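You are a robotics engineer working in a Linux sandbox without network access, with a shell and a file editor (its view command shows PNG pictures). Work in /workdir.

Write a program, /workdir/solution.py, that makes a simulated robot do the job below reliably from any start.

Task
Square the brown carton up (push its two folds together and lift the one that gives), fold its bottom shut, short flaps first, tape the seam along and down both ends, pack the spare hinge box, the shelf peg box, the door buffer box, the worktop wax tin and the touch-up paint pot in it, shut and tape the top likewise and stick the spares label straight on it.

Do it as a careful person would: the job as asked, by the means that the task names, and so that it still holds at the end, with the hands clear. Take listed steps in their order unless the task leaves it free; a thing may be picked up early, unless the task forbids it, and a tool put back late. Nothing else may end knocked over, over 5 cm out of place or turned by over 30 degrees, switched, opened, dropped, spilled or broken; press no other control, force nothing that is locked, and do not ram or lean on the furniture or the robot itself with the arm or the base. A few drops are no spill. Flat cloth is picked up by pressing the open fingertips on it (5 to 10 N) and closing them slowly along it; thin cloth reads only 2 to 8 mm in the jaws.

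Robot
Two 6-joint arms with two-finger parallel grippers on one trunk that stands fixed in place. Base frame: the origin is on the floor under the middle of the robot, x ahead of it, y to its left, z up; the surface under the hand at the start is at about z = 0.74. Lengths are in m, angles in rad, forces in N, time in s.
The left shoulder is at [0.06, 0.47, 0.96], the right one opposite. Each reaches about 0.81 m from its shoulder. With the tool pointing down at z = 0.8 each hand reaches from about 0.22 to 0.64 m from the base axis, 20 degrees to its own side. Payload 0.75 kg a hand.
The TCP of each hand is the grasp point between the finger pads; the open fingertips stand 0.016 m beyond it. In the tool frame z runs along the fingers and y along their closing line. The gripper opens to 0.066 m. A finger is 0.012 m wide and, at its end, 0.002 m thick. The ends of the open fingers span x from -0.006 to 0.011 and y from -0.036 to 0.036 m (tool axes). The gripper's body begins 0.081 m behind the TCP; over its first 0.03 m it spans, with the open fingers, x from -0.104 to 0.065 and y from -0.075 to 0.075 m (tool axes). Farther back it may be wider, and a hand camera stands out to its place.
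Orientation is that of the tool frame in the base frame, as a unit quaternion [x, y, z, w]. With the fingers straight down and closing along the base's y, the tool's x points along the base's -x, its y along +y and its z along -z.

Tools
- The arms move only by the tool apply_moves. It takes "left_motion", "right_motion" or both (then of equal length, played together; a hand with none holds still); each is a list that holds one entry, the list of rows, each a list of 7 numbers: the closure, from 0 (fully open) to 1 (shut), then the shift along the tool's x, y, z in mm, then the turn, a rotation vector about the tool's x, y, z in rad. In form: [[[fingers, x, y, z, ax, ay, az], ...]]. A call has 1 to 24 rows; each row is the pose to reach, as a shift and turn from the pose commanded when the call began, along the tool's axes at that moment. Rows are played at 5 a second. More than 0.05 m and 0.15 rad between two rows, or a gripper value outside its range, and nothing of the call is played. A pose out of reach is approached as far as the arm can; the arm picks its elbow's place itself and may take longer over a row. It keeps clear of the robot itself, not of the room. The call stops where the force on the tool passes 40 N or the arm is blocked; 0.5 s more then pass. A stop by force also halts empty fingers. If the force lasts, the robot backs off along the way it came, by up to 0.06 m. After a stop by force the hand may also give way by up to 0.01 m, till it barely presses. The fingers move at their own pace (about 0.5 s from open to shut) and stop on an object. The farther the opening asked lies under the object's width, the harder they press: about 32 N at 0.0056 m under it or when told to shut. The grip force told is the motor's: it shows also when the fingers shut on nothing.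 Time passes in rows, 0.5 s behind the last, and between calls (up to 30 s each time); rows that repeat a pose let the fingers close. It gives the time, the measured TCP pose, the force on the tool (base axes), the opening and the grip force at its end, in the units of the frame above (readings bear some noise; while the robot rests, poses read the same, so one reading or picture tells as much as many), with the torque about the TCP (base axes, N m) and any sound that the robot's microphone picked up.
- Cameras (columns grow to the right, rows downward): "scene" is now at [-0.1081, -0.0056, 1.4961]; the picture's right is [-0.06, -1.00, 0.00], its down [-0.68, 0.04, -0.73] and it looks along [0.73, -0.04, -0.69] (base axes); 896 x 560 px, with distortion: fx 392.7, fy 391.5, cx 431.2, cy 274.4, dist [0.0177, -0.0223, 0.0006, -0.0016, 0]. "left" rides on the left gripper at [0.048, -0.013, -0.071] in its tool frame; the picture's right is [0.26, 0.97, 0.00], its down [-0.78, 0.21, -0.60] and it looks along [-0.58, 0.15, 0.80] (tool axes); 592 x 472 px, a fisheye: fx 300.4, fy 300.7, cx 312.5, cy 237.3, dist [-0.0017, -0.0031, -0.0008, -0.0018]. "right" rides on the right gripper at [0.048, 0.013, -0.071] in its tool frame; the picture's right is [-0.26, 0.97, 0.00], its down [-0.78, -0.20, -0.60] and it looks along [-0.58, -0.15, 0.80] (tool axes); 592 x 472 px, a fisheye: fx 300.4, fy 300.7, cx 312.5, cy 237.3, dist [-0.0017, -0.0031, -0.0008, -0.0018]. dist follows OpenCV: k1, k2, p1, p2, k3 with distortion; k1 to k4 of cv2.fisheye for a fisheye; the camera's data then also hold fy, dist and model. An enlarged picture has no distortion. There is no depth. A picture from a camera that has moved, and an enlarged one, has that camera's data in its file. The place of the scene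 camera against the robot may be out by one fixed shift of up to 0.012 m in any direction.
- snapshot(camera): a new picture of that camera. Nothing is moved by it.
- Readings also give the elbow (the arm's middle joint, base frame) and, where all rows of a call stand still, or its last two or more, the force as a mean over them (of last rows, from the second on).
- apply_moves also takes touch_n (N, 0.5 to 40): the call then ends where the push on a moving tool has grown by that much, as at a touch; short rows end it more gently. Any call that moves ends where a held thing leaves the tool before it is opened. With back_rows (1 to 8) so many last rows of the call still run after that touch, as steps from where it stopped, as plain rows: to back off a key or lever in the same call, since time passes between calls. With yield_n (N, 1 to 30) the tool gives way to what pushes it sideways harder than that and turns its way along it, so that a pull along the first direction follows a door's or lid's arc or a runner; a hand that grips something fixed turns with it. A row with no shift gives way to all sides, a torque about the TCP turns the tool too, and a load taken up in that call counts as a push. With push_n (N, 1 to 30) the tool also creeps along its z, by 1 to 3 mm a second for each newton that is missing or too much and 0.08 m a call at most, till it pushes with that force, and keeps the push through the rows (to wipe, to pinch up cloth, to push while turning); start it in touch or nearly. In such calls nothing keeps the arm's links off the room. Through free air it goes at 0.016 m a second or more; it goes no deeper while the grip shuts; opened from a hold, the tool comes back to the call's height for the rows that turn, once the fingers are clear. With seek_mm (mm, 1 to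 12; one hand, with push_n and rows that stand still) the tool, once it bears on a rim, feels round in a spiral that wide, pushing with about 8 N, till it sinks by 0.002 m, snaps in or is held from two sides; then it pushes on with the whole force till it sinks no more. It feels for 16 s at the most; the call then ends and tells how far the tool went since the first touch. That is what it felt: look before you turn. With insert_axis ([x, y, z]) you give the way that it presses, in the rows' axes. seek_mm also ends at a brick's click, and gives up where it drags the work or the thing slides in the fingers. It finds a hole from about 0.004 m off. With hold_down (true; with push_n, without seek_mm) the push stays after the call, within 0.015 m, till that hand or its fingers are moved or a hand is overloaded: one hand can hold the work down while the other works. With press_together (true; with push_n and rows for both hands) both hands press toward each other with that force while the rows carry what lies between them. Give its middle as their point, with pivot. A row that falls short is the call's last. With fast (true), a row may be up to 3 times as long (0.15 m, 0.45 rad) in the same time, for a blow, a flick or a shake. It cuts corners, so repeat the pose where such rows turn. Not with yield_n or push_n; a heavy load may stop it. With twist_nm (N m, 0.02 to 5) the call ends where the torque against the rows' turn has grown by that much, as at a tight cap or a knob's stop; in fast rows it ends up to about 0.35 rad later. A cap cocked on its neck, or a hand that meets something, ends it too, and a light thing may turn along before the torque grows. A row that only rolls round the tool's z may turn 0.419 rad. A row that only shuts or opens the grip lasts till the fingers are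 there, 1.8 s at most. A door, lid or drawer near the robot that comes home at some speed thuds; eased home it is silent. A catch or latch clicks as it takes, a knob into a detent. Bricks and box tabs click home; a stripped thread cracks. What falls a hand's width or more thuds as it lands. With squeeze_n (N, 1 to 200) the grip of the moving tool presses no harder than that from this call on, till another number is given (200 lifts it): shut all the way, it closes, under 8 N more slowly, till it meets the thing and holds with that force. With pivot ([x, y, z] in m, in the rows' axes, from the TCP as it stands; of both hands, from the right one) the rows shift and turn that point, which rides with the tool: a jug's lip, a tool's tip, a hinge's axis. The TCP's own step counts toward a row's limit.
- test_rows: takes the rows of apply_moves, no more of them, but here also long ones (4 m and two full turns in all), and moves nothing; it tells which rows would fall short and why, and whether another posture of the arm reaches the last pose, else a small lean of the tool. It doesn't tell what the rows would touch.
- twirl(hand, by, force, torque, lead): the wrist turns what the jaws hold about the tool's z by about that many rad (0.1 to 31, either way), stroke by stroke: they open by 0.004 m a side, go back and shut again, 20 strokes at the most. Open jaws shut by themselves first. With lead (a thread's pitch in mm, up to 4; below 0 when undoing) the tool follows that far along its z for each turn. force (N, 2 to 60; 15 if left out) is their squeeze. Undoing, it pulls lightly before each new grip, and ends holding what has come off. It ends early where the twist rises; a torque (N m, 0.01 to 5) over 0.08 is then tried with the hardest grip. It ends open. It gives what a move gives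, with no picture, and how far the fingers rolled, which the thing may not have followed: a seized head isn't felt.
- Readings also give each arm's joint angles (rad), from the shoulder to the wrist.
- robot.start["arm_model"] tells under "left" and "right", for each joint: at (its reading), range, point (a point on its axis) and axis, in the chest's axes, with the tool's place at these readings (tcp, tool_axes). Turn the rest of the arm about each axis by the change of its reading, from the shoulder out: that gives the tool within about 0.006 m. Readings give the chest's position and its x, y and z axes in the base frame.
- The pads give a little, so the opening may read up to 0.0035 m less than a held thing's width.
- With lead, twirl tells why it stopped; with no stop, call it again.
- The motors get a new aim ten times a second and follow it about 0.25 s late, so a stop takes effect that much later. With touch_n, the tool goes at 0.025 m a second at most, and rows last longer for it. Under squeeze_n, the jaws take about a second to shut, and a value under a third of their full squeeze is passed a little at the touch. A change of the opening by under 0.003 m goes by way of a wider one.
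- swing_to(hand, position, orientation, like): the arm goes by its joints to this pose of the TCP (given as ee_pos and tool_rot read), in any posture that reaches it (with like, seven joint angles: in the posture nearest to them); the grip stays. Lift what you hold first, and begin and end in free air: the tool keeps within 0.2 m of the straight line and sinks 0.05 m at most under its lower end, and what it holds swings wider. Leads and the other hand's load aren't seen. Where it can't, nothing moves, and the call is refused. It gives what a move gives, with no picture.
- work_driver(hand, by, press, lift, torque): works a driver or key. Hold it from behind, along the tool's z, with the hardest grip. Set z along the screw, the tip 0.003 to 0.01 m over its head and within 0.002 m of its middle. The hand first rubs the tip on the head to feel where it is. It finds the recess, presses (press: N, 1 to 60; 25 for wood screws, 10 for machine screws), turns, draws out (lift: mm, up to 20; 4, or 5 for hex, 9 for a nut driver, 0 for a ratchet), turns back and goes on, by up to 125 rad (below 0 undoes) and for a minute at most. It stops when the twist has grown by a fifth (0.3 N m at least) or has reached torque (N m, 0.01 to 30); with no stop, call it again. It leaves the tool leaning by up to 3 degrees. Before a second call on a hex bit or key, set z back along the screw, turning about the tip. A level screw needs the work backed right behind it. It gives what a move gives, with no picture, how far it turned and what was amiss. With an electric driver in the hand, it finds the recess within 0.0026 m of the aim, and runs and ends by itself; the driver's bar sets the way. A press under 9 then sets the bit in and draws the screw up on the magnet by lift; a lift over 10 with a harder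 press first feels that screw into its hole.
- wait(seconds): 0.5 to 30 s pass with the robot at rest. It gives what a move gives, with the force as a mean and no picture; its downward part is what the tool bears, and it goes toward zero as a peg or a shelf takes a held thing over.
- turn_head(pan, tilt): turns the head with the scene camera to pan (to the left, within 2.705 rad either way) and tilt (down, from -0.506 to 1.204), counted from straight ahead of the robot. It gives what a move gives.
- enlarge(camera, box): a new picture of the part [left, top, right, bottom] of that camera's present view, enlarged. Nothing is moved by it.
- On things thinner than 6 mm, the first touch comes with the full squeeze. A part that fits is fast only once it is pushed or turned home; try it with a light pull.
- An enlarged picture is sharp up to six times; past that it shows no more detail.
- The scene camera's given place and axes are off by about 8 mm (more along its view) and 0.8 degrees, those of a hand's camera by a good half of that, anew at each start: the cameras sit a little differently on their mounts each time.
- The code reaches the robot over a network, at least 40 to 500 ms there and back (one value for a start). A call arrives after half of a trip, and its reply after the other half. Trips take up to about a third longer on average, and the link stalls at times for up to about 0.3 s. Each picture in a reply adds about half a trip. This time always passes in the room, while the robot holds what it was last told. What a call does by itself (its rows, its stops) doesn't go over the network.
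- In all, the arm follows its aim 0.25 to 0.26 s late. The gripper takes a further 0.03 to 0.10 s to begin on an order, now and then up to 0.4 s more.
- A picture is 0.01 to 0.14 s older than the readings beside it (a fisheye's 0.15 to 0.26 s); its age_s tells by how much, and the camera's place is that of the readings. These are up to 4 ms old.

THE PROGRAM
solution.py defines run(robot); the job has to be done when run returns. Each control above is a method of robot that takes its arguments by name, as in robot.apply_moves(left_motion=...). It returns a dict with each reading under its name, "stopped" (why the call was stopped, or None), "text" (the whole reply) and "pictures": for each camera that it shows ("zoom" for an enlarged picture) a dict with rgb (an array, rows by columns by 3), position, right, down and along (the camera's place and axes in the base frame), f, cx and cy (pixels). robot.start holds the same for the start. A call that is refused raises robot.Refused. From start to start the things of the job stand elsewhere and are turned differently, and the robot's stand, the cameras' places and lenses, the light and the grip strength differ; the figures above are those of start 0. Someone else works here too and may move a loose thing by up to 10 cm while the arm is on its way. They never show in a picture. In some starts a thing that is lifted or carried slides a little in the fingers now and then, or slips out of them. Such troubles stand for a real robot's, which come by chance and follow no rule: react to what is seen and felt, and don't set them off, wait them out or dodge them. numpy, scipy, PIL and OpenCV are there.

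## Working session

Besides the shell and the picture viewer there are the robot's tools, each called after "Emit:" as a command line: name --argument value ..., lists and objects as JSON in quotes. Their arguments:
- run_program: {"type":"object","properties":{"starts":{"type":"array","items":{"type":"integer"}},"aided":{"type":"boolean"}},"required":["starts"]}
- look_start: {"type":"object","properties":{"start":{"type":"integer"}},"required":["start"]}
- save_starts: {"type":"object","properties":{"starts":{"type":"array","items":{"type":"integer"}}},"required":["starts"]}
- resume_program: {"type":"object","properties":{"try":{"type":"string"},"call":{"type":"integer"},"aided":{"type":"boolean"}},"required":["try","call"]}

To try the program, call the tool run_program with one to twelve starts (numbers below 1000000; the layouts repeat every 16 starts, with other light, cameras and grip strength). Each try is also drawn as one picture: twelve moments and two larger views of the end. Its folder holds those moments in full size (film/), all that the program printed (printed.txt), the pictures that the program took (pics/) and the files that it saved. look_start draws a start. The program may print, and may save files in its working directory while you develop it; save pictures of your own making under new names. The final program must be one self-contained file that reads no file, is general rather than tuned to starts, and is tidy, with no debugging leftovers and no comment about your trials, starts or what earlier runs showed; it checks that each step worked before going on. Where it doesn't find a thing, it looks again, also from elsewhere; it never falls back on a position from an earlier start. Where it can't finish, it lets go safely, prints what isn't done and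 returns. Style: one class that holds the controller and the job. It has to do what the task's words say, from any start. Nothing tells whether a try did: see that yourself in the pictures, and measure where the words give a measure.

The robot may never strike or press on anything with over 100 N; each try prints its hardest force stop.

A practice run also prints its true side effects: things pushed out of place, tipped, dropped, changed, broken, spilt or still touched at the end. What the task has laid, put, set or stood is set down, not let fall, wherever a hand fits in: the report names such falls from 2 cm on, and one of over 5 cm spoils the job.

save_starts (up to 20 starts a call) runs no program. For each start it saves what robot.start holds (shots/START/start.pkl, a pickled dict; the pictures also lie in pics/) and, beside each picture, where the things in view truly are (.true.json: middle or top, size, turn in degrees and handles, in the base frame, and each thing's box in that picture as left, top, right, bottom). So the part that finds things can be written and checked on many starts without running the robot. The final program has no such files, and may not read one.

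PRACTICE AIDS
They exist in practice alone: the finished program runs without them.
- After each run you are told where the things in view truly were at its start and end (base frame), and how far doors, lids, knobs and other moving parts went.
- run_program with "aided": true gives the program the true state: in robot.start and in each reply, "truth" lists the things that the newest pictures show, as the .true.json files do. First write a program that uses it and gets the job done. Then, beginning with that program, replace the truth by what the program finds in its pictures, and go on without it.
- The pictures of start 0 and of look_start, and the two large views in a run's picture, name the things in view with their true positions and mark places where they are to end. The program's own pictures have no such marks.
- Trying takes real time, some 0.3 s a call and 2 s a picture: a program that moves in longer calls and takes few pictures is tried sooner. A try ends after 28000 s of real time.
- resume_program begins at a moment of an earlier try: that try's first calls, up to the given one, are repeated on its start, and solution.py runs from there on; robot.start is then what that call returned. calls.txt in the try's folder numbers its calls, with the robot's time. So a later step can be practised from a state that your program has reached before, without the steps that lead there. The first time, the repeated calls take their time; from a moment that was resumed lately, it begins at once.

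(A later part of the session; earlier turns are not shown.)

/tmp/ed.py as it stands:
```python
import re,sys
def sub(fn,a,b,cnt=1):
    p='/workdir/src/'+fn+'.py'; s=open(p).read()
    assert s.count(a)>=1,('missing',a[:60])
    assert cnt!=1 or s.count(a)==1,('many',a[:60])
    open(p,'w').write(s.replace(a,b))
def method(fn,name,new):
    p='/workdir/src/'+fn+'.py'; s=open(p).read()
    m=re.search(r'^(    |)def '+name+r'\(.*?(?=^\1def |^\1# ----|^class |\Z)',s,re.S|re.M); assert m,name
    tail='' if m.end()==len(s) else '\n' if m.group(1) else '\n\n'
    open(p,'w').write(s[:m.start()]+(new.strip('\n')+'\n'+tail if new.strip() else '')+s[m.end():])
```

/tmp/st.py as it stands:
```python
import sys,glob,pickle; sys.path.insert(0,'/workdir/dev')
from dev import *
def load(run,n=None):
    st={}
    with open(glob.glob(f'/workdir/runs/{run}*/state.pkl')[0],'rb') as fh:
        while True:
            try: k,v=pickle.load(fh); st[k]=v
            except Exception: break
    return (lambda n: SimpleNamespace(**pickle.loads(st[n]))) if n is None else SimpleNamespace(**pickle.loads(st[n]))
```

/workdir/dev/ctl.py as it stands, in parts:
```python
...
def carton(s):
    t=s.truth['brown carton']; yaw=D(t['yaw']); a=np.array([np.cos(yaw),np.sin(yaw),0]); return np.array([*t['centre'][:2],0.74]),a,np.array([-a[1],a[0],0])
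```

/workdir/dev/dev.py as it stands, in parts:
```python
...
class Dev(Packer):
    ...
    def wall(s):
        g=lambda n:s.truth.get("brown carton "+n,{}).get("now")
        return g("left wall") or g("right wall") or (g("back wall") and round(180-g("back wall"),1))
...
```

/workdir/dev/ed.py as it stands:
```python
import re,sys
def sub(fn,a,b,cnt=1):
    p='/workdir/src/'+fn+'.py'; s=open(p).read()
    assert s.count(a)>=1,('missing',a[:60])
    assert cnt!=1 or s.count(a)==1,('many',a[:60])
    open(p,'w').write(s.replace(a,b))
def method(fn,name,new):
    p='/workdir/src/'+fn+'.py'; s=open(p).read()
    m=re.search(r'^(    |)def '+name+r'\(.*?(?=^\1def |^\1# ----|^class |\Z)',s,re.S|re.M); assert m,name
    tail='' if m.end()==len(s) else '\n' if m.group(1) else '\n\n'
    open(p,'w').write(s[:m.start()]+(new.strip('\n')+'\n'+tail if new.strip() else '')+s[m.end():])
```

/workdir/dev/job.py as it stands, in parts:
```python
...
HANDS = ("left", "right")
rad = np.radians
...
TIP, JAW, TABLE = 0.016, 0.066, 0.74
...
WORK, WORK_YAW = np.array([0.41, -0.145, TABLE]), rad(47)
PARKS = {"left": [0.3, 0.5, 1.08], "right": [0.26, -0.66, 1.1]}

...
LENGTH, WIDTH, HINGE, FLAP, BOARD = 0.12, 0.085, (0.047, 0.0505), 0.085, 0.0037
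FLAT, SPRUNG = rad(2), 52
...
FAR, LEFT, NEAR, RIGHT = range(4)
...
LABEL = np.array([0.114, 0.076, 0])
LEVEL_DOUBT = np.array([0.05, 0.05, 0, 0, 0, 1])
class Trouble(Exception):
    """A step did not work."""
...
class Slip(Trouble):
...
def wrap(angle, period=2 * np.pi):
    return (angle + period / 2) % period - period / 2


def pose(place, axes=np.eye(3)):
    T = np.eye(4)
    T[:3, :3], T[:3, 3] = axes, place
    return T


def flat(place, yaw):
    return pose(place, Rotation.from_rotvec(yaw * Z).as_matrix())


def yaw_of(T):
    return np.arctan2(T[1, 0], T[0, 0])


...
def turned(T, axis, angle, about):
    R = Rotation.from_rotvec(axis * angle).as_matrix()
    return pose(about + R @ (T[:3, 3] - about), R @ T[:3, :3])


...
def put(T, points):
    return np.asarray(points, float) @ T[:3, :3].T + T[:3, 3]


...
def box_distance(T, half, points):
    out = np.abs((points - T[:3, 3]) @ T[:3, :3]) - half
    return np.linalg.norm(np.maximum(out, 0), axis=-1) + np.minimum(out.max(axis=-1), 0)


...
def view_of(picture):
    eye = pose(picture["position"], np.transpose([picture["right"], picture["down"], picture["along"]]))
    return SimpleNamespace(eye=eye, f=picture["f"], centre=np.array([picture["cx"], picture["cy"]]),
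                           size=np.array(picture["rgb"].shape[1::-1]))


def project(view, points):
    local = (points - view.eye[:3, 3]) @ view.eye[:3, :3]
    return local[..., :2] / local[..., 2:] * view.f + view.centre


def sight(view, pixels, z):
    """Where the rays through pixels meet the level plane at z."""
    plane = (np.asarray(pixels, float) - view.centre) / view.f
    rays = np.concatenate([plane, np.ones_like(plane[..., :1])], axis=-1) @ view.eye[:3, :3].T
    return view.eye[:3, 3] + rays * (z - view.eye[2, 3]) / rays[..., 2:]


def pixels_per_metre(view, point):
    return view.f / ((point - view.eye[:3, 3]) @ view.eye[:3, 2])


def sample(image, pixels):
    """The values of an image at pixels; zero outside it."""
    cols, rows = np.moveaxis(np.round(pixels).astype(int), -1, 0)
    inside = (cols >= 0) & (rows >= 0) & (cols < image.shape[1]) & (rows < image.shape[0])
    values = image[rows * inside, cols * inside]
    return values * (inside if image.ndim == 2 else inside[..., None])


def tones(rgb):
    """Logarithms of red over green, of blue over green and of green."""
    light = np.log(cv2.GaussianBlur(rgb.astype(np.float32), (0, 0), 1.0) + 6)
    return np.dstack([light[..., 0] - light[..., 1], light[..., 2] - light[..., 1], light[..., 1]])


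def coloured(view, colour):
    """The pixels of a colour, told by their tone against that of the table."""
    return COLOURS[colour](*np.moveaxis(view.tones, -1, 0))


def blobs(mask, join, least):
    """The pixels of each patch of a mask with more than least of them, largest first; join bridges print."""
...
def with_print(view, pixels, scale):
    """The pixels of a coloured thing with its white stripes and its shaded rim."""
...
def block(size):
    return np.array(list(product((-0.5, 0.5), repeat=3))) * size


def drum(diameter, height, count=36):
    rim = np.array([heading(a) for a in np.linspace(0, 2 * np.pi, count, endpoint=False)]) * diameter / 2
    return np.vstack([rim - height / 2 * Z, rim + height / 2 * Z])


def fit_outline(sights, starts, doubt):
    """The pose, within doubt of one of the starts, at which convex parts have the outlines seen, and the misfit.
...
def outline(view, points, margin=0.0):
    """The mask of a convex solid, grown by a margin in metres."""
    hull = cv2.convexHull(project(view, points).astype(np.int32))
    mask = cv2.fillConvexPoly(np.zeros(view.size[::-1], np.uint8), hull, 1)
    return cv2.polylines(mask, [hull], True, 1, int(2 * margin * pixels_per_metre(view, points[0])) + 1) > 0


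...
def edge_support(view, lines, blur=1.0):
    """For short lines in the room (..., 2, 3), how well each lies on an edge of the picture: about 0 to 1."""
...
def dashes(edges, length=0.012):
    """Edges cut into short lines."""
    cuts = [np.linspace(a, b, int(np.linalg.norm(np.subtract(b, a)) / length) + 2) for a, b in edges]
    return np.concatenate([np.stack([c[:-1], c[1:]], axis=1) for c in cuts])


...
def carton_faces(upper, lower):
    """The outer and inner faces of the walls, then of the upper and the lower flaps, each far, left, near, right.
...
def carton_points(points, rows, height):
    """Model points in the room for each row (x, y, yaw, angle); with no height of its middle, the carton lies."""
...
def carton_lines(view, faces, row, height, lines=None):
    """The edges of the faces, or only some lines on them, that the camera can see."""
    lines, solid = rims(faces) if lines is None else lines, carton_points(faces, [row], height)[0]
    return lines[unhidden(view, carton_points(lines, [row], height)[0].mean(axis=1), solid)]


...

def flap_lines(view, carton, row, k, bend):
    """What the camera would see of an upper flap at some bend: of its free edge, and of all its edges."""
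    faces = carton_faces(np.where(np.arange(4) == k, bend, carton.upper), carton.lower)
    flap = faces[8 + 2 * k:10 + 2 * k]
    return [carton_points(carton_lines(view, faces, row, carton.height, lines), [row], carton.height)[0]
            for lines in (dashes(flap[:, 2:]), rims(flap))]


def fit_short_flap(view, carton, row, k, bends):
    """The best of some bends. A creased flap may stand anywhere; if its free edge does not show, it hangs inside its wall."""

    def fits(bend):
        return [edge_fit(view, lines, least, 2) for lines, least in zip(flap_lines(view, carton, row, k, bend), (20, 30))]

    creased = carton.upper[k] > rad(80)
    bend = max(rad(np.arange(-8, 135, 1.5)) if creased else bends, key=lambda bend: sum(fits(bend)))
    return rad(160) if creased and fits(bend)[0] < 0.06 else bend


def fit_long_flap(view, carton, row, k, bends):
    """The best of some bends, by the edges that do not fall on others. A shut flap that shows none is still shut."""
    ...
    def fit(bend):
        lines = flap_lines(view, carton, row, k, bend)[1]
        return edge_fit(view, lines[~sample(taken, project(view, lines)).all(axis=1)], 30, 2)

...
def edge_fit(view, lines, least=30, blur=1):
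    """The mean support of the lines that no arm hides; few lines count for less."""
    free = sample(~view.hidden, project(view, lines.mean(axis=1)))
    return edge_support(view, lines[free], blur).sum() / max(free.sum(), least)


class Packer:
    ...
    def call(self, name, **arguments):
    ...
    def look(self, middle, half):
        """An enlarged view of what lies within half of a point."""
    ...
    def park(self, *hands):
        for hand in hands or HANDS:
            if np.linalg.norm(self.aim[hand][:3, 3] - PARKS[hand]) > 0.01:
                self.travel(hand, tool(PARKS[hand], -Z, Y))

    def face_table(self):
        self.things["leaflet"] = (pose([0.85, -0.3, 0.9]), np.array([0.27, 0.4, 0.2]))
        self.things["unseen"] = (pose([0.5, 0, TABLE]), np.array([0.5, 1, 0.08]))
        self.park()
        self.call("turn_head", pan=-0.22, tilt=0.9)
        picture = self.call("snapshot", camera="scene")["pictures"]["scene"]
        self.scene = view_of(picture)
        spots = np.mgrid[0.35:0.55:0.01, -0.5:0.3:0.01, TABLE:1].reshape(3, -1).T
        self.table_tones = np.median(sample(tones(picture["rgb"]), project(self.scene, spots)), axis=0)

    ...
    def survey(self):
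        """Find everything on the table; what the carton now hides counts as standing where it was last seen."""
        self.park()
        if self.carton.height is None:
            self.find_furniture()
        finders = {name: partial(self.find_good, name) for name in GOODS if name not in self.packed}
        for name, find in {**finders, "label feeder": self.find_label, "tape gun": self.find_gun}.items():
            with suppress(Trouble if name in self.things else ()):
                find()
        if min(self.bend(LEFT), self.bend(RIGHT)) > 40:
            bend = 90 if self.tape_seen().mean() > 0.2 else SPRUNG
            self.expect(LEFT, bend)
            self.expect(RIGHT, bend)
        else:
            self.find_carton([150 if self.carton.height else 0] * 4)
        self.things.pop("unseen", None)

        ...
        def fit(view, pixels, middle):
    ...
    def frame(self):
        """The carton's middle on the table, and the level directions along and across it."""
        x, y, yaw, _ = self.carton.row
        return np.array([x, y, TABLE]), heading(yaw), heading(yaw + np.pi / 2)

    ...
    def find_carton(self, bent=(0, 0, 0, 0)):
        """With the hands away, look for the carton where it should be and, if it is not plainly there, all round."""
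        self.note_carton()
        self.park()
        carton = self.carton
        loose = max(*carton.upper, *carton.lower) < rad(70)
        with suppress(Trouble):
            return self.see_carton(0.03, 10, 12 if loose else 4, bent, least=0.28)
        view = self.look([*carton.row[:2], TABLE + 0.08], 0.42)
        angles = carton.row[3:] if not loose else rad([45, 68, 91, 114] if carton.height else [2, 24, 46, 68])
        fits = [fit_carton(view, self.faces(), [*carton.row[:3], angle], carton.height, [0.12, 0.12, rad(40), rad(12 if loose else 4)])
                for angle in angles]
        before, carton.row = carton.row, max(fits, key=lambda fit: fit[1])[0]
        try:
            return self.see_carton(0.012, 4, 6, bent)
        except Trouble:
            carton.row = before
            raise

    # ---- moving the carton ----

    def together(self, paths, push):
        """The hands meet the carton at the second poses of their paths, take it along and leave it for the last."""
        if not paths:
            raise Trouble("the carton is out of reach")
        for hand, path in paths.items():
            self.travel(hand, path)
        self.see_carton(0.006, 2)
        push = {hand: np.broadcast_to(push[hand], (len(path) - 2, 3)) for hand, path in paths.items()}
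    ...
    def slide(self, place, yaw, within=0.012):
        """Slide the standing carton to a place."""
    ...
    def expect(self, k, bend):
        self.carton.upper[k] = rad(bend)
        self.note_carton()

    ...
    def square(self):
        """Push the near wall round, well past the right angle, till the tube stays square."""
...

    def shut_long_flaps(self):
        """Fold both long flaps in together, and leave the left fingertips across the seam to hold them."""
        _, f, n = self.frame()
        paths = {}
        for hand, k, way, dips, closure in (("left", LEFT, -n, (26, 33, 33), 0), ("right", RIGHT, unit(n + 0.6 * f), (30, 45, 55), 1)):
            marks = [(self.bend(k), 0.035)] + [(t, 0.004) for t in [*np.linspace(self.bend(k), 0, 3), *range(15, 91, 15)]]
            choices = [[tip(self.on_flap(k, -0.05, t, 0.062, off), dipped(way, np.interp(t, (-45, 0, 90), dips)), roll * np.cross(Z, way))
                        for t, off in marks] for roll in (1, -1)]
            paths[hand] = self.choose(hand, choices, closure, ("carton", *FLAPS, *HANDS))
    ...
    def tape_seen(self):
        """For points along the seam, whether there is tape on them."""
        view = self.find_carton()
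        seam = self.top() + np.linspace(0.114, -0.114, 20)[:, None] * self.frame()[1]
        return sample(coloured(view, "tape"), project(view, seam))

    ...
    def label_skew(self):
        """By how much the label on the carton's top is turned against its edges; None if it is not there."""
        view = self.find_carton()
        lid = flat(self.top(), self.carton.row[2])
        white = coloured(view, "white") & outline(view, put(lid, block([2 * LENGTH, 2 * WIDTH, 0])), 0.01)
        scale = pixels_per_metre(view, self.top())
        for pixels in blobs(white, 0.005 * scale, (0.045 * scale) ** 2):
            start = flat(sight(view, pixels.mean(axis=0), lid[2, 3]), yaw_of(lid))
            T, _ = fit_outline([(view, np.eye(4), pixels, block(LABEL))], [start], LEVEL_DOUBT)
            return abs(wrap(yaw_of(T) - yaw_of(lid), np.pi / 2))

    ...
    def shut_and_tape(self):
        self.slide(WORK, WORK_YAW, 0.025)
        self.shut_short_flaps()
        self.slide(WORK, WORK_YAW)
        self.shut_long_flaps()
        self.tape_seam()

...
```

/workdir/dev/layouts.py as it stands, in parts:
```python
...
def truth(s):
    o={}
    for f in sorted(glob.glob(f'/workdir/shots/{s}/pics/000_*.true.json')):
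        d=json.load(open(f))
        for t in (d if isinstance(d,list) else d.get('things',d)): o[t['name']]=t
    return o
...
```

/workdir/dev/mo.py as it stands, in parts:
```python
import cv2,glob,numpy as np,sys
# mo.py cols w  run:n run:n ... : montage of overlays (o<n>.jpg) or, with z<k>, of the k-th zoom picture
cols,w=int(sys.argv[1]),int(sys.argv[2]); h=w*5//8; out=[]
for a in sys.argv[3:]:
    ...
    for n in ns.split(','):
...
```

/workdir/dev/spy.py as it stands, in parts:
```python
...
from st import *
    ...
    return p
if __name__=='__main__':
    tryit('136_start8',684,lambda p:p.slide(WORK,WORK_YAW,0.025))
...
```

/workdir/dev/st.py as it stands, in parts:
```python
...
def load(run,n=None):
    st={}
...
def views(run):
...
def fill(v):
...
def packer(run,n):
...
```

```bash
cd /workdir; export OMP_NUM_THREADS=1; grep -v trim runs/137_start24/log.txt | sed -n '/== slide/,$p' | cut -c1-150 | head -30; grep -v trim runs/137_start27/log.txt | grep "^\[\(29.\|3[0-4].\)\]" | cut -c1-150; grep -v trim runs/137_start23/log.txt | grep "^\[\(3[3-9].\)\]" | cut -c1-150; cat /tmp/fl.py; cat > /tmp/a.py <<'E'
import sys; sys.path.insert(0,'/workdir/dev')
from spy import *
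V=views('137_start20'); 
for n in sorted(V)[-7:]:
    v=fill(V[n]); P=np.array(v.truth['touch-up paint pot']['centre']) if 'touch-up paint pot' in v.truth else None
    if P is None: print(n,'-'); continue
    top=P+0.025*Z+drum(0.03,0); side=P+np.array([-0.021,0.005,0.015])
    print(n,v.half,np.median(sample(v.tones,project(v,top)),axis=0),sample(v.tones,project(v,side)),sample(coloured(v,'green'),project(v,top)).mean())
print(packer('137_start20',103).things['leaflet'])
E
python3 /tmp/a.py
```

```text
== slide  [313] 705s
[315] C 0.398 -0.159 48 68 f0.32 e3,-2,-0 w65.9 t90 |0/0 0/-1 0/1 0/1
[317] Drawing back, because the right hand has no room for its work. shut_and_tape:2002 shut_short_flaps:1628 crease:1581 choose:124 choose:877
[329] C 0.396 -0.156 49 68 f0.36 e4,-2,0 wNone t90 |0/- 0/- 2/1 -2/-
== survey  [329] 737s
door buffer  [ 2.6 -0.6] -1.1; touch-up pai [ 2.9 -0.9] 53.2; label feeder [ 2.4 -1.8] -0.2; tape gun [ 2.9 -3.3] -0.4; shelf peg bo [ 1.9 -0.9] 1.1; 
== slide  [329] 737s
[332] C 0.396 -0.156 50 68 f0.36 e4,-2,1 w68.1 t90 |0/1 0/-1 2/1 -2/1
[348] C 0.396 -0.156 50 68 f0.03 e13,15,-3 wNone t90 |-6/- -1/- 160/- -7/-
[350] C 0.443 -0.187 81 74 f0.11 e22,-56,28 wNone t90 |1/- -2/- 1/- -8/-
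[350] Drawing back, because the carton is not as it should be. shut_and_tape:2002 shut_short_flaps:1632 find_carton:1266 see_carton:134 see_carton:124
[360] C 0.416 -0.152 54 87 f0.32 e5,-3,1 wNone t90 |-3/- -4/- 86/- -2/-
== survey  [360] 815s
door buffer  [ 2.6 -0.6] -1.1; touch-up pai [ 2.9 -0.9] 53.2; label feeder [ 2.4 -1.8] -0.2; tape gun [ 2.8 -3.4] -0.4; shelf peg bo [ 1.9 -0.9] 1.1; 
== slide  [360] 815s
[364] C 0.416 -0.151 54 87 f0.32 e5,-3,1 w87.7 t90 |-3/1 -4/-1 86/95 -2/-1
[380] C 0.413 -0.152 54 87 f0.36 e4,-3,1 wNone t90 |50/- -2/- 48/- -1/-
[394] C 0.405 -0.129 42 87 f0.35 e4,-2,0 wNone t90 |94/- -1/- 40/- -2/-
[394] Drawing back, because the left hand has no room for its work. shut_and_tape:2002 shut_short_flaps:1627 hold_carton:1522 choose:124 choose:877
[398] Stopped because the left hand has no room for its work. shut_and_tape:2002 shut_short_flaps:1627 hold_carton:1522 choose:124 choose:877
[292] C 0.422 -0.143 50 87 f0.35 e6,1,1 wNone t90 |0/- 0/- 124/- -4/-
[296] C 0.422 -0.143 50 87 f0.33 e5,0,1 w87.4 t90 |0/2 0/-1 124/121 -4/-2
[312] C 0.420 -0.142 50 87 f0.35 e6,-1,1 wNone t90 |48/- -0/- 43/- -4/-
[325] C 0.418 -0.121 39 87 f0.35 e6,0,0 wNone t90 |96/- 0/- 33/- -3/-
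[325] Drawing back, because the left hand has no room for its work. shut_and_tape:2002 shut_short_flaps:1627 hold_carton:1522 choose:124 choose:877
[335] C 0.419 -0.121 39 87 f0.35 e6,0,0 wNone t90 |94/- 0/- 97/- -3/-
[341] C 0.419 -0.121 40 87 f0.33 e6,0,1 w87.7 t90 |94/95 0/-1 97/95 -3/-1
[334] C 0.410 -0.145 47 82 f0.04 e-3,5,0 wNone t90 |0/- 0/- 0/1 0/-
[336] C 0.389 -0.164 47 62 f0.38 e1,0,0 wNone t90 |0/- 0/- 0/1 0/-
[342] C 0.389 -0.164 47 62 f0.35 e1,-0,0 w62.0 t90 |0/- 0/-0 0/- 0/-0
[351] C 0.393 -0.159 47 61 f0.39 e1,-0,0 wNone t90 |0/- 0/- 0/1 0/-
[356] C 0.393 -0.159 47 61 f0.38 e1,-0,0 w60.9 t90 |0/0 0/-0 0/1 0/-0
[359] Drawing back, because the right hand has no room for its work. shut_and_tape:2002 shut_short_flaps:1628 crease:1581 choose:124 choose:877
[371] C 0.397 -0.158 50 67 f0.38 e3,-1,1 wNone t90 |0/- 0/- 2/1 -2/-
[375] C 0.397 -0.158 49 67 f0.38 e3,-1,0 w67.0 t90 |0/1 0/-0 2/1 -2/-0
[395] C 0.415 -0.155 54 82 f0.28 e4,-1,2 wNone t90 |-2/- -1/- 160/- -12/-
[399] C 0.415 -0.155 53 82 f0.28 e4,-1,1 w83.5 t90 |-2/1 -1/-0 160/160 -12/-1
import sys; sys.path.insert(0,'/workdir/dev')
from st import *
import os
cases=[]
for d in sorted(glob.glob('/workdir/runs/136_*')+glob.glob('/workdir/runs/122_*')):
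    run=os.path.basename(d)
    if run=='122_start1' or run=='136_start1': pass
    L=load(run+'/../'+run) if False else None
    st={}
    with open(d+'/state.pkl','rb') as fh:
        while True:
            try: k,v=pickle.load(fh); st[k]=v
            except Exception: break
    import st as S
    g=glob.glob; S.glob.glob=lambda p,_g=g: [d] if p.endswith(run+'*') else _g(p)
    V=views(run); S.glob.glob=g
    for n,v in V.items():
        if not os.path.exists(f'{d}/o{n:04d}.jpg') or n+1 not in st: continue
        c=pickle.loads(st[n+1])['carton']; c0=pickle.loads(st[n])['carton']
        if c.height is None or c0.height!=c.height: continue
        inv=c.height==INVERTED; names=('left','front','right','back') if inv else ('right','front','left','back')
        t=[v.truth.get(f'brown carton {m} {"bottom" if inv else "top"} flap',{}).get('now') for m in names]
        cases.append((run,n,v,c,t))
pickle.dump(cases,open('/tmp/cases.pkl','wb')); print(len(cases))
96 0.66 [-0.3359  0.1161  0.2266] [-0.1043  0.1197  0.2181] 0.7222222222222222
97 0.13 [-0.3805  0.1211  0.2431] [-0.1018  0.1418  0.2999] 0.6944444444444444
98 0.66 [-0.3382  0.1196  0.2272] [-0.1015  0.1206  0.2176] 0.7222222222222222
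99 0.13 [-0.3793  0.1206  0.2435] [-0.1042  0.1438  0.2999] 0.6944444444444444
100 0.66 [-0.3365  0.1183  0.2237] [-0.1078  0.1194  0.2187] 0.7222222222222222
101 0.13 [-0.3855  0.1185  0.242 ] [-0.1048  0.1434  0.2937] 0.7222222222222222
104 0.3 [-0.3574  0.1209  0.2382] [-0.0937  0.1177  0.1696] 0.7222222222222222
(array([[ 0.9998,  0.0175,  0.    ,  0.8029],
       [-0.0175,  0.9998,  0.    , -0.3942],
       [ 0.    ,  0.    ,  1.    ,  0.87  ],
       [ 0.    ,  0.    ,  0.    ,  1.    ]]), array([0.1   , 0.2207, 0.13  ]))
```

```bash
cd /workdir; export OMP_NUM_THREADS=1; cat > /tmp/a.py <<'E'
import sys; sys.path.insert(0,'/workdir/dev')
from spy import *
V=views('137_start20'); v=fill(V[97]); P=np.array(v.truth['touch-up paint pot']['centre']); sc=pixels_per_metre(v,P)
B=blobs(coloured(v,'green'),0.005*sc,(0.015*sc)**2); print([len(b) for b in B],sc)
w=with_print(v,B[0],sc); im=v.rgb.copy(); m=im.copy(); m[coloured(v,'white')]=(255,0,255); m[coloured(v,'green')]=(0,255,0); m2=im.copy(); m2[w[:,1],w[:,0]]=(255,0,0)
c=project(v,P).astype(int); r=int(0.05*sc); cr=lambda i:i[c[1]-r:c[1]+r,c[0]-r:c[0]+r]
cv2.imwrite('/workdir/tmp/a.png',np.hstack([cr(im),cr(m),cr(m2)])[...,::-1])
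E
python3 /tmp/a.py; python3 dev/mo.py 3 520 137s24:380,394 137s27:312,325 137s28:583 137s23:336; grep -v trim runs/137_start23/log.txt | grep "^\[\(2[7-9].\|3[0-3].\)\]\|^== s" | cut -c1-100 | head -20;  grep -v trim runs/137_start24/log.txt | grep "^\[\(2[5-9].\|3[0-1].\)\]\|^== s" | cut -c1-100 | head -20
```

```text
[9472] 2755.4254009026145
== survey  [101] 242s
== survey  [128] 323s
== survey  [210] 475s
[272] C 0.386 -0.213 -70 2 f0.37 e-1,-1,-0 w2.0 t0
[274] touch left [ 0.3  -0.08] z 2.2 lag 6.1 F [-2.  4.  5.]
[276] touch right [ 0.46 -0.52] z 1.2 lag 5.2 F [-2.  2.  2.]
[288] C 0.397 -0.213 -72 45 f0.40 e2,-1,-0 w44.1 t0
[290] C 0.397 -0.213 -72 45 f0.42 e2,-1,-0 w44.1 t0
[293] C 0.404 -0.208 -70 45 f0.39 e3,-0,1 w44.4 t1
[300] C 0.361 -0.179 40 51 f0.38 e5,-1,0 wNone t90 |0/- 0/- 0/1 0/-1
== stand_up  [300] 765s
[304] C 0.361 -0.179 40 51 f0.36 e5,-1,0 w51.9 t90 |0/0 0/0 0/1 0/-1
[317] C 0.406 -0.151 37 82 f0.34 e6,0,1 wNone t90 |0/- 0/- 0/- 0/-
== square  [317] 801s
[324] C 0.406 -0.151 37 82 f0.32 e5,0,1 w82.1 t90 |0/- 0/-0 0/- 0/-0
[334] C 0.410 -0.145 47 82 f0.04 e-3,5,0 wNone t90 |0/- 0/- 0/1 0/-
[336] C 0.389 -0.164 47 62 f0.38 e1,0,0 wNone t90 |0/- 0/- 0/1 0/-
== slide  [351] 897s
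== survey  [371] 931s
== slide  [371] 931s
== survey  [100] 207s
== survey  [132] 288s
== survey  [202] 437s
[250] C 0.470 -0.134 -83 2 f0.39 e-1,-3,0 w2.0 t0
[252] touch left [0.42 0.01] z 1.2 lag 5.1 F [-4.  3.  4.]
[254] touch right [ 0.47 -0.45] z 0.9 lag 4.9 F [-12.  -3.  17.]
[269] C 0.485 -0.133 -87 44 f0.36 e1,-3,-0 wNone t0
[272] C 0.484 -0.132 -87 41 f0.37 e0,-2,-0 w41.4 t0
[275] C 0.491 -0.132 -86 44 f0.36 e2,-2,0 w43.2 t0
[282] C 0.367 -0.185 37 54 f0.37 e7,-3,1 wNone t90 |0/- 0/- 0/1 0/1
== stand_up  [282] 639s
[286] C 0.367 -0.185 37 54 f0.36 e7,-3,1 w55.4 t90 |0/0 0/0 0/1 0/1
[298] C 0.408 -0.161 33 83 f0.34 e6,-2,-0 wNone t90 |0/- 0/- 0/- 0/-
== square  [298] 674s
[303] C 0.408 -0.161 33 83 f0.33 e5,-2,-0 w83.9 t90 |0/- 0/-1 0/- 0/1
[313] C 0.398 -0.160 48 68 f0.31 e3,-2,-0 wNone t90 |0/- 0/- 0/1 0/-
== slide  [313] 705s
[315] C 0.398 -0.159 48 68 f0.32 e3,-2,-0 w65.9 t90 |0/0 0/-1 0/1 0/1
[317] Drawing back, because the right hand has no room for its work. shut_and_tape:2002 shut_short_f
== survey  [329] 737s
```

View /workdir/tmp/m.png

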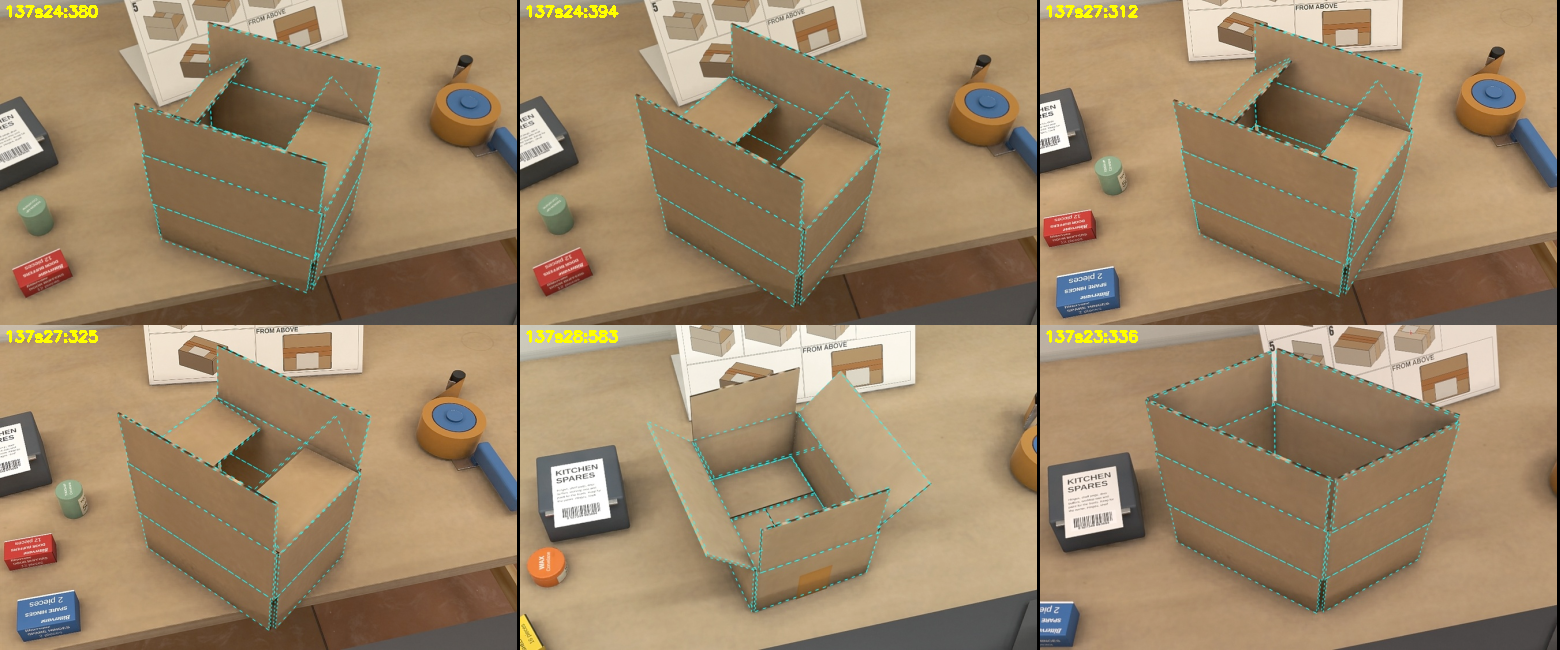

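View /workdir/tmp/a.png

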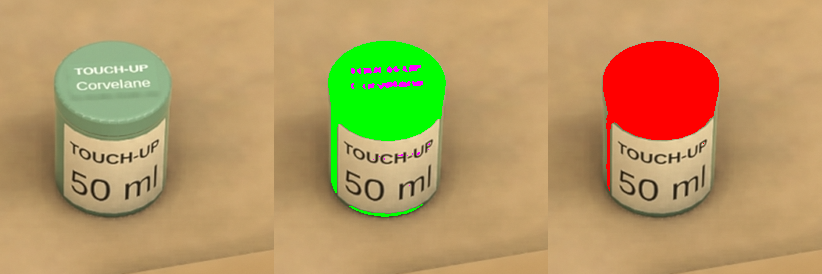

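```bash
cd /workdir; export OMP_NUM_THREADS=1; nproc; cat > /tmp/fl2.py <<'E'
import sys; sys.path.insert(0,'/workdir/dev')
from st import *
import st as S, os
from multiprocessing import Pool
BENDS=np.arange(-9,136,1.5)
def one(d):
    run=os.path.basename(d); st={}; out=[]
    with open(d+'/state.pkl','rb') as fh:
        while True:
            try: k,v=pickle.load(fh); st[k]=v
            except Exception: break
    g=glob.glob; S.glob.glob=lambda p,_g=g: [d] if p.endswith(run+'*') else _g(p)
    V=views(run); S.glob.glob=g
    ns=[n for n in V if os.path.exists(f'{d}/o{n:04d}.jpg') and n+1 in st]
    def truth(n,c):
        inv=c.height==INVERTED; names=('left','front','right','back') if inv else ('right','front','left','back')
        return [V[n].truth.get(f'brown carton {m} {"bottom" if inv else "top"} flap',{}).get('now') for m in names]
    for i,n in enumerate(ns):
        s=pickle.loads(st[n]); c=pickle.loads(st[n+1])['carton']; c0=s['carton']
        if c.height is None or c0.height!=c.height or max(c.upper[1],c.upper[3])>0.5: continue
        if any(np.linalg.norm(s['aim'][h][:3,3]-PARKS[h])>0.02 for h in HANDS): continue
        t=truth(n,c)
        if i+1<len(ns) and ns[i+1]-n<9: t=[a if a is not None else b for a,b in zip(t,truth(ns[i+1],c))]
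        v=fill(V[n])
        if edge_fit(v,carton_points(carton_lines(v,carton_faces(c.upper,c.lower),c.row,c.height),[c.row],c.height)[0])<0.25: continue
        for k in (0,2):
            if t[k] is None or (t[k]<10 and i%4): continue
            cc=SimpleNamespace(**{**vars(c),'upper':np.array([rad(a) if a is not None else b for a,b in zip(t,c.upper)])})
            rows=[]
            for b in BENDS:
                faces=carton_faces(np.where(np.arange(4)==k,rad(b),cc.upper),cc.lower); flap=faces[8+2*k:10+2*k]; r=[]
                for lines in (dashes(flap[:,2:]),dashes([e for f in flap for e in (f[1:3],f[[3,0]])]),dashes(flap[:,:2])):
                    L=carton_points(carton_lines(v,faces,c.row,c.height,lines),[c.row],c.height)[0]
                    r+=[edge_support(v,L,2).sum() if len(L) else 0,len(L)]
                rows.append(r)
            out.append((run,n,k,np.degrees(c0.upper[k]),t[k],np.array(rows),c.height))
        del v.rgb,v.tones,v.fields,v.hidden
    return out
if __name__=='__main__':
    R=sum(Pool(4).map(one,sorted(glob.glob('/workdir/runs/13[6-9]_*'))),[]); pickle.dump(R,open('/tmp/short.pkl','wb')); print(len(R))
E
time python3 /tmp/fl2.py; cat > /tmp/fl3.py <<'E'
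import pickle,numpy as np
R=pickle.load(open('/tmp/short.pkl','rb')); B=np.arange(-9,136,1.5)
def ev(f,show=False):
    bad=0
    for run,n,k,exp,t,r,h in R:
        if t>137: continue
        s=f(r,exp); b=B[s.argmax()]
        if abs(b-t)>9:
            bad+=1; i=np.abs(B-t).argmin(); i=max(range(max(i-3,0),min(i+4,len(B))),key=lambda j:s[j])
            if show: print(run,n,k,round(exp),t,'->',b,r[s.argmax()].round(1),'true',r[i].round(1))
    return bad
print(len(R),np.histogram([r[4] for r in R],[-20,10,35,60,80,100,137,200])[0])
print(ev(lambda r,e:r[:,0]/np.maximum(r[:,1],20)+(r[:,0]+r[:,2]+r[:,4])/np.maximum(r[:,1]+r[:,3]+r[:,5],30),True))
E
python3 /tmp/fl3.py
```

```text
1
150
150 [ 35   0   0   0 104  10   1]
136_start12 546 0 -1 0.1 -> 85.5 [ 6.2 24.   1.5  8.   3.8 12. ] true [ 6.6 28.   3.4 10.   2.9 12. ]
137_start24 360 2 86 95.4 -> 48.0 [ 4.3 24.   0.2  9.   3.1 14. ] true [ 3.1  7.   1.7  7.   2.8 28. ]
2
real	1m4.184s
user	1m53.073s
sys	0m6.103s
```

```bash
cd /workdir; export OMP_NUM_THREADS=1; python3 - <<'E'
s=open('/tmp/fl2.py').read()
s=s.replace("        v=fill(V[n])\n","        t={('137_start24',380):[50,0,95,0],('137_start24',394):[94,0,95,0],('137_start27',312):[48,0,95,0],('137_start27',325):[95,0,95,0],('137_start28',583):[0,-45,0,-46]}.get((run,n),t)\n        if t[0] is None and 35<np.degrees(c.upper[0])<60: t[0]=np.degrees(c.upper[0])\n        v=fill(V[n])\n").replace("(t[k]<10 and i%4)","(t[k]<10 and i%3 and n!=583)").replace("Pool(4).map(one,","map(one,")
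open('/tmp/fl2.py','w').write(s)
E
python3 /tmp/fl2.py; cat >> /tmp/fl3.py <<'E'
for s0 in (0.05,0.08,0.11,0.14,0.17):
    print(s0,[ev(lambda r,e:r[:,0]+w*r[:,2]-s0*(r[:,1]+w*r[:,3])-p*np.minimum(np.abs(B-e)/45,1)) for w in (1,2) for p in (0,1,2)])
f=lambda r,e:r[:,0]+2*r[:,2]-0.11*(r[:,1]+2*r[:,3])
ev(f,True)
for run,n,k,exp,t,r,h in R:
    s=f(r,exp)
    if t>115 or s.max()<3: print(run,n,k,round(exp),t,B[s.argmax()],s.max().round(1),r[s.argmax()].round(1))
E
python3 /tmp/fl3.py
```

```text
203
203 [ 53   0  29   0 110  10   1]
136_start12 546 0 -1 0.1 -> 85.5 [ 6.2 24.   1.5  8.   3.8 12. ] true [ 6.6 28.   3.4 10.   2.9 12. ]
137_start24 360 2 86 95.4 -> 48.0 [ 4.3 24.   0.2  9.   3.1 14. ] true [ 3.1  7.   1.7  7.   2.8 28. ]
137_start24 380 2 86 95 -> 48.0 [ 4.4 24.   0.4  9.   4.1 14. ] true [ 3.   7.   2.1  7.   3.  28. ]
137_start28 583 0 85 0 -> 85.5 [ 7.7 28.   4.8 24.   5.4 14. ] true [ 6.7 28.   7.2 24.   4.3 14. ]
4
0.05 [0, 0, 1, 2, 1, 0]
0.08 [0, 0, 1, 1, 1, 0]
0.11 [0, 0, 1, 1, 0, 0]
0.14 [0, 0, 1, 1, 0, 0]
0.17 [0, 0, 1, 0, 0, 0]
137_start21 340 0 45 48.0 -> -1.5 [ 0.4 28.   4.8 16.   0.7  8. ] true [ 3.4 24.   2.   9.   3.2  8. ]
136_start10 303 0 45 48.0 48.0 2.6 [ 3.2 24.   2.1 10.   1.8  9. ]
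136_start12 432 0 45 48.0 48.0 2.1 [ 3.3 24.   1.7  9.   1.6  8. ]
136_start15 443 0 45 45.0 45.0 2.8 [ 3.5 24.   2.1 10.   2.4  8. ]
136_start6 365 0 45 45.0 46.5 0.9 [ 3.2 24.   1.2 10.   0.7  8. ]
136_start9 344 2 87 120.5 123.0 5.8 [ 2.1  6.   3.   8.   3.5 28. ]
136_start9 363 0 45 45.0 46.5 3.0 [ 3.6 24.   2.3 11.   2.9  9. ]
137_start18 297 0 45 48.0 49.5 1.8 [ 3.4 24.   1.6 10.   1.9  9. ]
137_start23 395 2 87 159.9 130.5 1.2 [ 0.1  4.   1.2  4.   8.5 28. ]
137_start23 418 0 45 48.0 48.0 2.1 [ 3.  24.   1.8  9.   2.7  8. ]
137_start25 454 0 45 48.0 48.0 2.8 [ 3.3 24.   2.1  9.   2.   8. ]
137_start27 292 2 87 120.8 124.5 5.1 [ 1.4  5.   3.   8.   2.2 28. ]
137_start27 312 0 45 48 49.5 2.4 [ 2.7 23.   2.1  9.   2.5  8. ]
137_start28 431 0 45 45.0 48.0 1.5 [ 2.6 24.   1.7  9.   1.8  8. ]
137_start29 304 2 87 123.0 126.0 5.3 [ 1.6  5.   3.   8.   2.6 28. ]
137_start30 276 2 87 119.5 123.0 5.9 [ 1.2  5.   3.5  8.   4.3 28. ]
137_start30 295 0 45 49.5 49.5 1.7 [ 3.5 24.   1.4  9.   2.5  8. ]
137_start31 353 0 45 40.5 45.0 2.9 [ 3.3 25.   2.5 12.   2.5  9. ]
```

```bash
cd /workdir; for d in runs/13[67]_start*; do echo -n "$(basename $d | cut -c3-): "; grep -v "trim\|touch\|Drawing" $d/log.txt | awk '/^\[.*\] C /{c=$3" "$4" "$5" "$6} /== stand_up/{printf "up %s | ",c} /== square/{printf "sq %s | ",c; s=1} /== slide/{if(s==1){printf "sl %s | ",c; s=2}} /== shut_short/{printf "sh %s",c; exit}'; echo; done
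```

```text
6_start10: up 0.366 -0.171 45 59 | sq 0.401 -0.148 45 82 | sl 0.401 -0.148 45 82 | sh 0.397 -0.124 35 88
6_start11: 
6_start12: up 0.364 -0.159 41 63 | sq 0.391 -0.133 38 81 | sl 0.413 -0.148 48 81 | sh 0.418 -0.129 42 87
6_start14: up 0.356 -0.181 40 51 | sq 0.401 -0.156 36 82 | sl 0.411 -0.142 47 79 | sh 0.421 -0.118 41 88
6_start15: up 0.355 -0.176 39 52 | sq 0.398 -0.153 37 82 | sl 0.413 -0.144 48 80 | sh 0.413 -0.122 40 88
6_start5: 
6_start6: up 0.356 -0.179 39 52 | sq 0.400 -0.158 36 83 | sl 0.410 -0.144 48 81 | sh 0.412 -0.121 38 88
6_start7: 
6_start8: up 0.364 -0.186 38 53 | sq 0.407 -0.162 34 83 | sl 0.412 -0.148 47 82 | sh 0.411 -0.124 37 88
6_start9: up 0.365 -0.182 40 54 | sq 0.411 -0.159 40 83 | sl 0.411 -0.159 40 83 | sh 0.408 -0.138 29 88
7_start18: up 0.358 -0.179 41 48 | sq 0.415 -0.155 41 82 | sl 0.415 -0.155 41 82 | sh 0.416 -0.126 33 87
7_start20: 
7_start21: up 0.358 -0.177 41 49 | sq 0.401 -0.155 37 82 | sl 0.402 -0.154 47 71 | sh 0.424 -0.126 42 88
7_start23: up 0.361 -0.179 40 51 | sq 0.406 -0.151 37 82 | sl 0.393 -0.159 47 61 | sh 0.413 -0.129 43 88
7_start24: up 0.367 -0.185 37 54 | sq 0.408 -0.161 33 83 | sl 0.398 -0.160 48 68 | 
7_start25: up 0.391 -0.171 50 62 | sq 0.420 -0.152 50 83 | sl 0.420 -0.152 50 83 | sh 0.417 -0.131 43 88
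7_start26: up 0.360 -0.182 40 53 | sq 0.410 -0.158 39 84 | sl 0.410 -0.158 39 84 | sh 0.411 -0.135 33 88
7_start27: up 0.359 -0.173 40 59 | sq 0.394 -0.148 36 82 | sl 0.414 -0.149 48 80 | sh 0.413 -0.150 48 87
7_start28: up 0.365 -0.185 37 55 | sq 0.405 -0.159 34 83 | sl 0.413 -0.148 47 82 | sh 0.418 -0.131 42 87
7_start29: up 0.367 -0.185 39 50 | sq 0.410 -0.161 34 83 | sl 0.414 -0.150 48 82 | sh 0.416 -0.125 39 87
7_start30: up 0.363 -0.183 39 52 | sq 0.408 -0.158 35 84 | sl 0.410 -0.144 48 82 | sh 0.406 -0.124 38 88
7_start31: up 0.359 -0.180 41 51 | sq 0.407 -0.157 40 82 | sl 0.407 -0.157 40 82 | sh 0.410 -0.118 23 88
```

```bash
cd /workdir; export OMP_NUM_THREADS=1; cat > /tmp/e1.py <<'E'
import sys; sys.path.insert(0,'/workdir/dev')
from ed import *
method('20_vision','flap_lines','''
def flap_lines(view, carton, row, k, bend):
    """What the camera would see of an upper flap's three free edges at some bend."""
    faces = carton_faces(np.where(np.arange(4) == k, bend, carton.upper), carton.lower)
    lines = dashes([face[ends] for face in faces[8 + 2 * k:10 + 2 * k] for ends in ([1, 2], [2, 3], [3, 0])])
    return carton_points(carton_lines(view, faces, row, carton.height, lines), [row], carton.height)[0]
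''')
method('20_vision','fit_short_flap','''
def fit_short_flap(view, carton, row, k, bends):
    """The best of some bends. A creased flap may stand anywhere; if its edges do not show, it hangs inside its wall."""

    def evidence(bend):
        lines = flap_lines(view, carton, row, k, bend)
        return (edge_support(view, lines[sample(~view.hidden, project(view, lines.mean(axis=1)))], 2) - 0.08).sum()

    creased = carton.upper[k] > rad(80)
    bend = max(rad(np.arange(-8, 135, 1.5)) if creased else bends, key=evidence)
    return rad(160) if creased and evidence(bend) < 1 else bend
''')
sub('20_vision',"flap_lines(view, carton, row, k, bend)[1]","flap_lines(view, carton, row, k, bend)")
method('40_eyes','face_table','''
    def face(self, pan):
        self.call("turn_head", pan=pan, tilt=TILT)
        picture = self.call("snapshot", camera="scene")["pictures"]["scene"]
        self.scene = view_of(picture)
        return picture["rgb"]

    def face_table(self):
        self.things["leaflet"] = (pose([0.85, -0.3, 0.9]), np.array([0.27, 0.4, 0.2]))
        self.things["unseen"] = (pose([0.5, 0, TABLE]), np.array([0.5, 1, 0.08]))
        self.park()
        spots = np.mgrid[0.35:0.55:0.01, -0.5:0.3:0.01, TABLE:1].reshape(3, -1).T
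        self.table_tones = np.median(sample(tones(self.face(PAN)), project(self.scene, spots)), axis=0)
''')
sub('00_head','PARKS = {','PAN, TILT = -0.22, 0.9\nPARKS = {')
method('40_eyes','search','''
    def patches(self, colour, z, around=-0.12):
        """The places on the table, and off the leaflet, where a colour shows at some height."""
        view = self.look([0.48, around, TABLE], 0.66)
        places = [sight(view, pixels.mean(axis=0), z) for pixels in blobs(coloured(view, colour), 3, (0.012 * pixels_per_metre(view, WORK)) ** 2)]
        return [p for p in places if self.edge - 0.03 < p[0] < 0.8 and -0.9 < p[1] < 0.6 and box_distance(*self.things["leaflet"], p) > 0][:4]

    def search(self, name, colour, z, fit, half):
        """Look for a thing where it was last seen, then at each patch of its colour, then with the arms away and the head turned."""

        def places():
            if name in self.things:
                yield self.things[name][0][:3, 3]
            yield from self.patches(colour, z)
            self.park()
            for pan, around in ((PAN + 0.5, 0.2), (PAN - 0.4, -0.45)):
                self.face(pan)
                yield from self.patches(colour, z, around)

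        scene = self.scene
        try:
            for place in places():
                view = self.look(place, half)
                scale = pixels_per_metre(view, place)
                for join in (0.005, 0.03):
                    for pixels in blobs(coloured(view, colour), join * scale, (0.015 * scale) ** 2)[:3]:
                        found = fit(view, pixels, sight(view, pixels.mean(axis=0), z))
                        if found is not None:
                            return found
        finally:
            if self.scene is not scene:
                self.face(PAN)
        raise Trouble(f"the {name} is not to be seen")
''')
sub('40_eyes','''            bend = 90 if self.tape_seen().mean() > 0.2 else SPRUNG
            self.expect(LEFT, bend)
            self.expect(RIGHT, bend)
''','''            self.find_folded_carton()
''')
sub('60_carton','''    # ---- moving the carton ----
''','''    def find_folded_carton(self):
        """Find the carton after its long flaps have been folded: they lie flat if tape holds them, and else spring up."""
        self.park()
        view = self.look(self.top(), 0.28)
        tape = coloured(view, "tape") & outline(view, self.lid(), 0.04)
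        for k in (LEFT, RIGHT):
            self.expect(k, 90 if tape.sum() > (0.055 * pixels_per_metre(view, self.top())) ** 2 else SPRUNG)
        return self.find_carton()

    # ---- moving the carton ----
''')
sub('60_carton','''        loose = max(*carton.upper, *carton.lower) < rad(70)''','''        loose = max(*carton.upper, *carton.lower) < rad(70) or carton.row[3] < rad(78)''')
sub('70_flaps','''    def shut_long_flaps(self):''','''    def lid(self):
        return put(flat(self.top(), self.carton.row[2]), block([2 * LENGTH, 2 * WIDTH, 0]))

    def shut_long_flaps(self):''')
sub('80_pack','''        lid = flat(self.top(), self.carton.row[2])
        white = coloured(view, "white") & outline(view, put(lid, block([2 * LENGTH, 2 * WIDTH, 0])), 0.01)
        scale = pixels_per_metre(view, self.top())
        for pixels in blobs(white, 0.005 * scale, (0.045 * scale) ** 2):
            start = flat(sight(view, pixels.mean(axis=0), lid[2, 3]), yaw_of(lid))
            T, _ = fit_outline([(view, np.eye(4), pixels, block(LABEL))], [start], LEVEL_DOUBT)
            return abs(wrap(yaw_of(T) - yaw_of(lid), np.pi / 2))''','''        scale, yaw = pixels_per_metre(view, self.top()), self.carton.row[2]
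        for pixels in blobs(coloured(view, "white") & outline(view, self.lid(), 0.01), 0.005 * scale, (0.045 * scale) ** 2):
            start = flat(sight(view, pixels.mean(axis=0), self.top()[2]), yaw)
            T, _ = fit_outline([(view, np.eye(4), pixels, block(LABEL))], [start], LEVEL_DOUBT)
            return abs(wrap(yaw_of(T) - yaw, np.pi / 2))''')
sub('90_job','''        self.slide(WORK, WORK_YAW, 0.025)
''','''        self.slide(WORK, WORK_YAW, 0.025)
        self.square()
''')
E
python3 /tmp/e1.py; cat > /tmp/a.py <<'E'
import sys; sys.path.insert(0,'/workdir/dev')
from spy import *
import job
# tape area and legs in the views after taping
for d in sorted(glob.glob('/workdir/runs/137_start*')):
    run=os.path.basename(d); log=open(d+'/log.txt').read(); V=views(run); L=load(run)
    for n in sorted(V):
        if not os.path.exists(f'{d}/o{n:04d}.jpg'): continue
        p=packer(run,n) if min(L(n).carton.upper[[1,3]])>0.7 and all(np.linalg.norm(L(n).aim[h][:3,3]-PARKS[h])<0.02 for h in HANDS) and abs(L(n).carton.row[2]-0.8)<0.2 else None
        if p is None: continue
        v=fill(V[n]); f=p.frame()[1]; t=coloured(v,'tape'); sc=pixels_per_metre(v,p.top())
        leg=p.top()-(LENGTH+BOARD)*f-np.arange(0.008,0.06,0.005)[:,None]*Z
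        print(run[9:],n,round(np.sqrt((t&outline(v,p.lid(),0.04)).sum())/sc*1000),''.join('.#'[int(x)] for x in sample(t,project(v,leg))),np.median(sample(v.tones,project(v,leg[:5])),axis=0).round(2),end=' | ')
    print()
E
python3 /tmp/a.py
```

```text
18 377 93 ........... [ 0.16 -0.26 -0.24] | 18 727 94 ###........ [ 0.18 -0.32 -0.29] | 

21 425 94 .########## [ 0.17 -0.32 -0.22] | 21 812 94 ###......## [ 0.17 -0.29 -0.26] | 
23 501 86 ###........ [ 0.19 -0.32 -0.25] | 23 511 85 ###........ [ 0.17 -0.29 -0.26] | 23 569 94 ########### [ 0.19 -0.33 -0.25] | 23 961 26 .........## [ 0.04 -0.04 -0.27] | 23 963 25 ........... [-0.01  0.03 -0.39] | 

25 533 95 .########## [ 0.16 -0.3  -0.17] | 25 903 97 ###.####### [ 0.18 -0.3  -0.2 ] | 
26 358 92 .#####.#... [ 0.16 -0.28 -0.26] | 26 778 93 ###........ [ 0.18 -0.34 -0.3 ] | 
27 404 92 ........... [ 0.11 -0.18 -0.19] | 27 771 94 ##......... [ 0.16 -0.26 -0.28] | 
28 508 92 ###.###.##. [ 0.17 -0.28 -0.19] | 
29 406 94 .#########. [ 0.16 -0.3  -0.24] | 29 793 94 ##......... [ 0.17 -0.26 -0.28] | 
30 378 94 .########## [ 0.17 -0.3  -0.16] | 30 726 93 ........... [ 0.03  0.01 -0.21] | 
31 439 19 ........... [ 0.04 -0.04 -0.29] | 31 449 17 ........... [ 0.04 -0.04 -0.28] | 
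```

```bash
cd /workdir; export OMP_NUM_THREADS=1; python3 dev/mo.py 3 520 137s30:726,z-1 137s27:404 137s18:377 137s26:358 137s25:903
```

```text
(no output)
```

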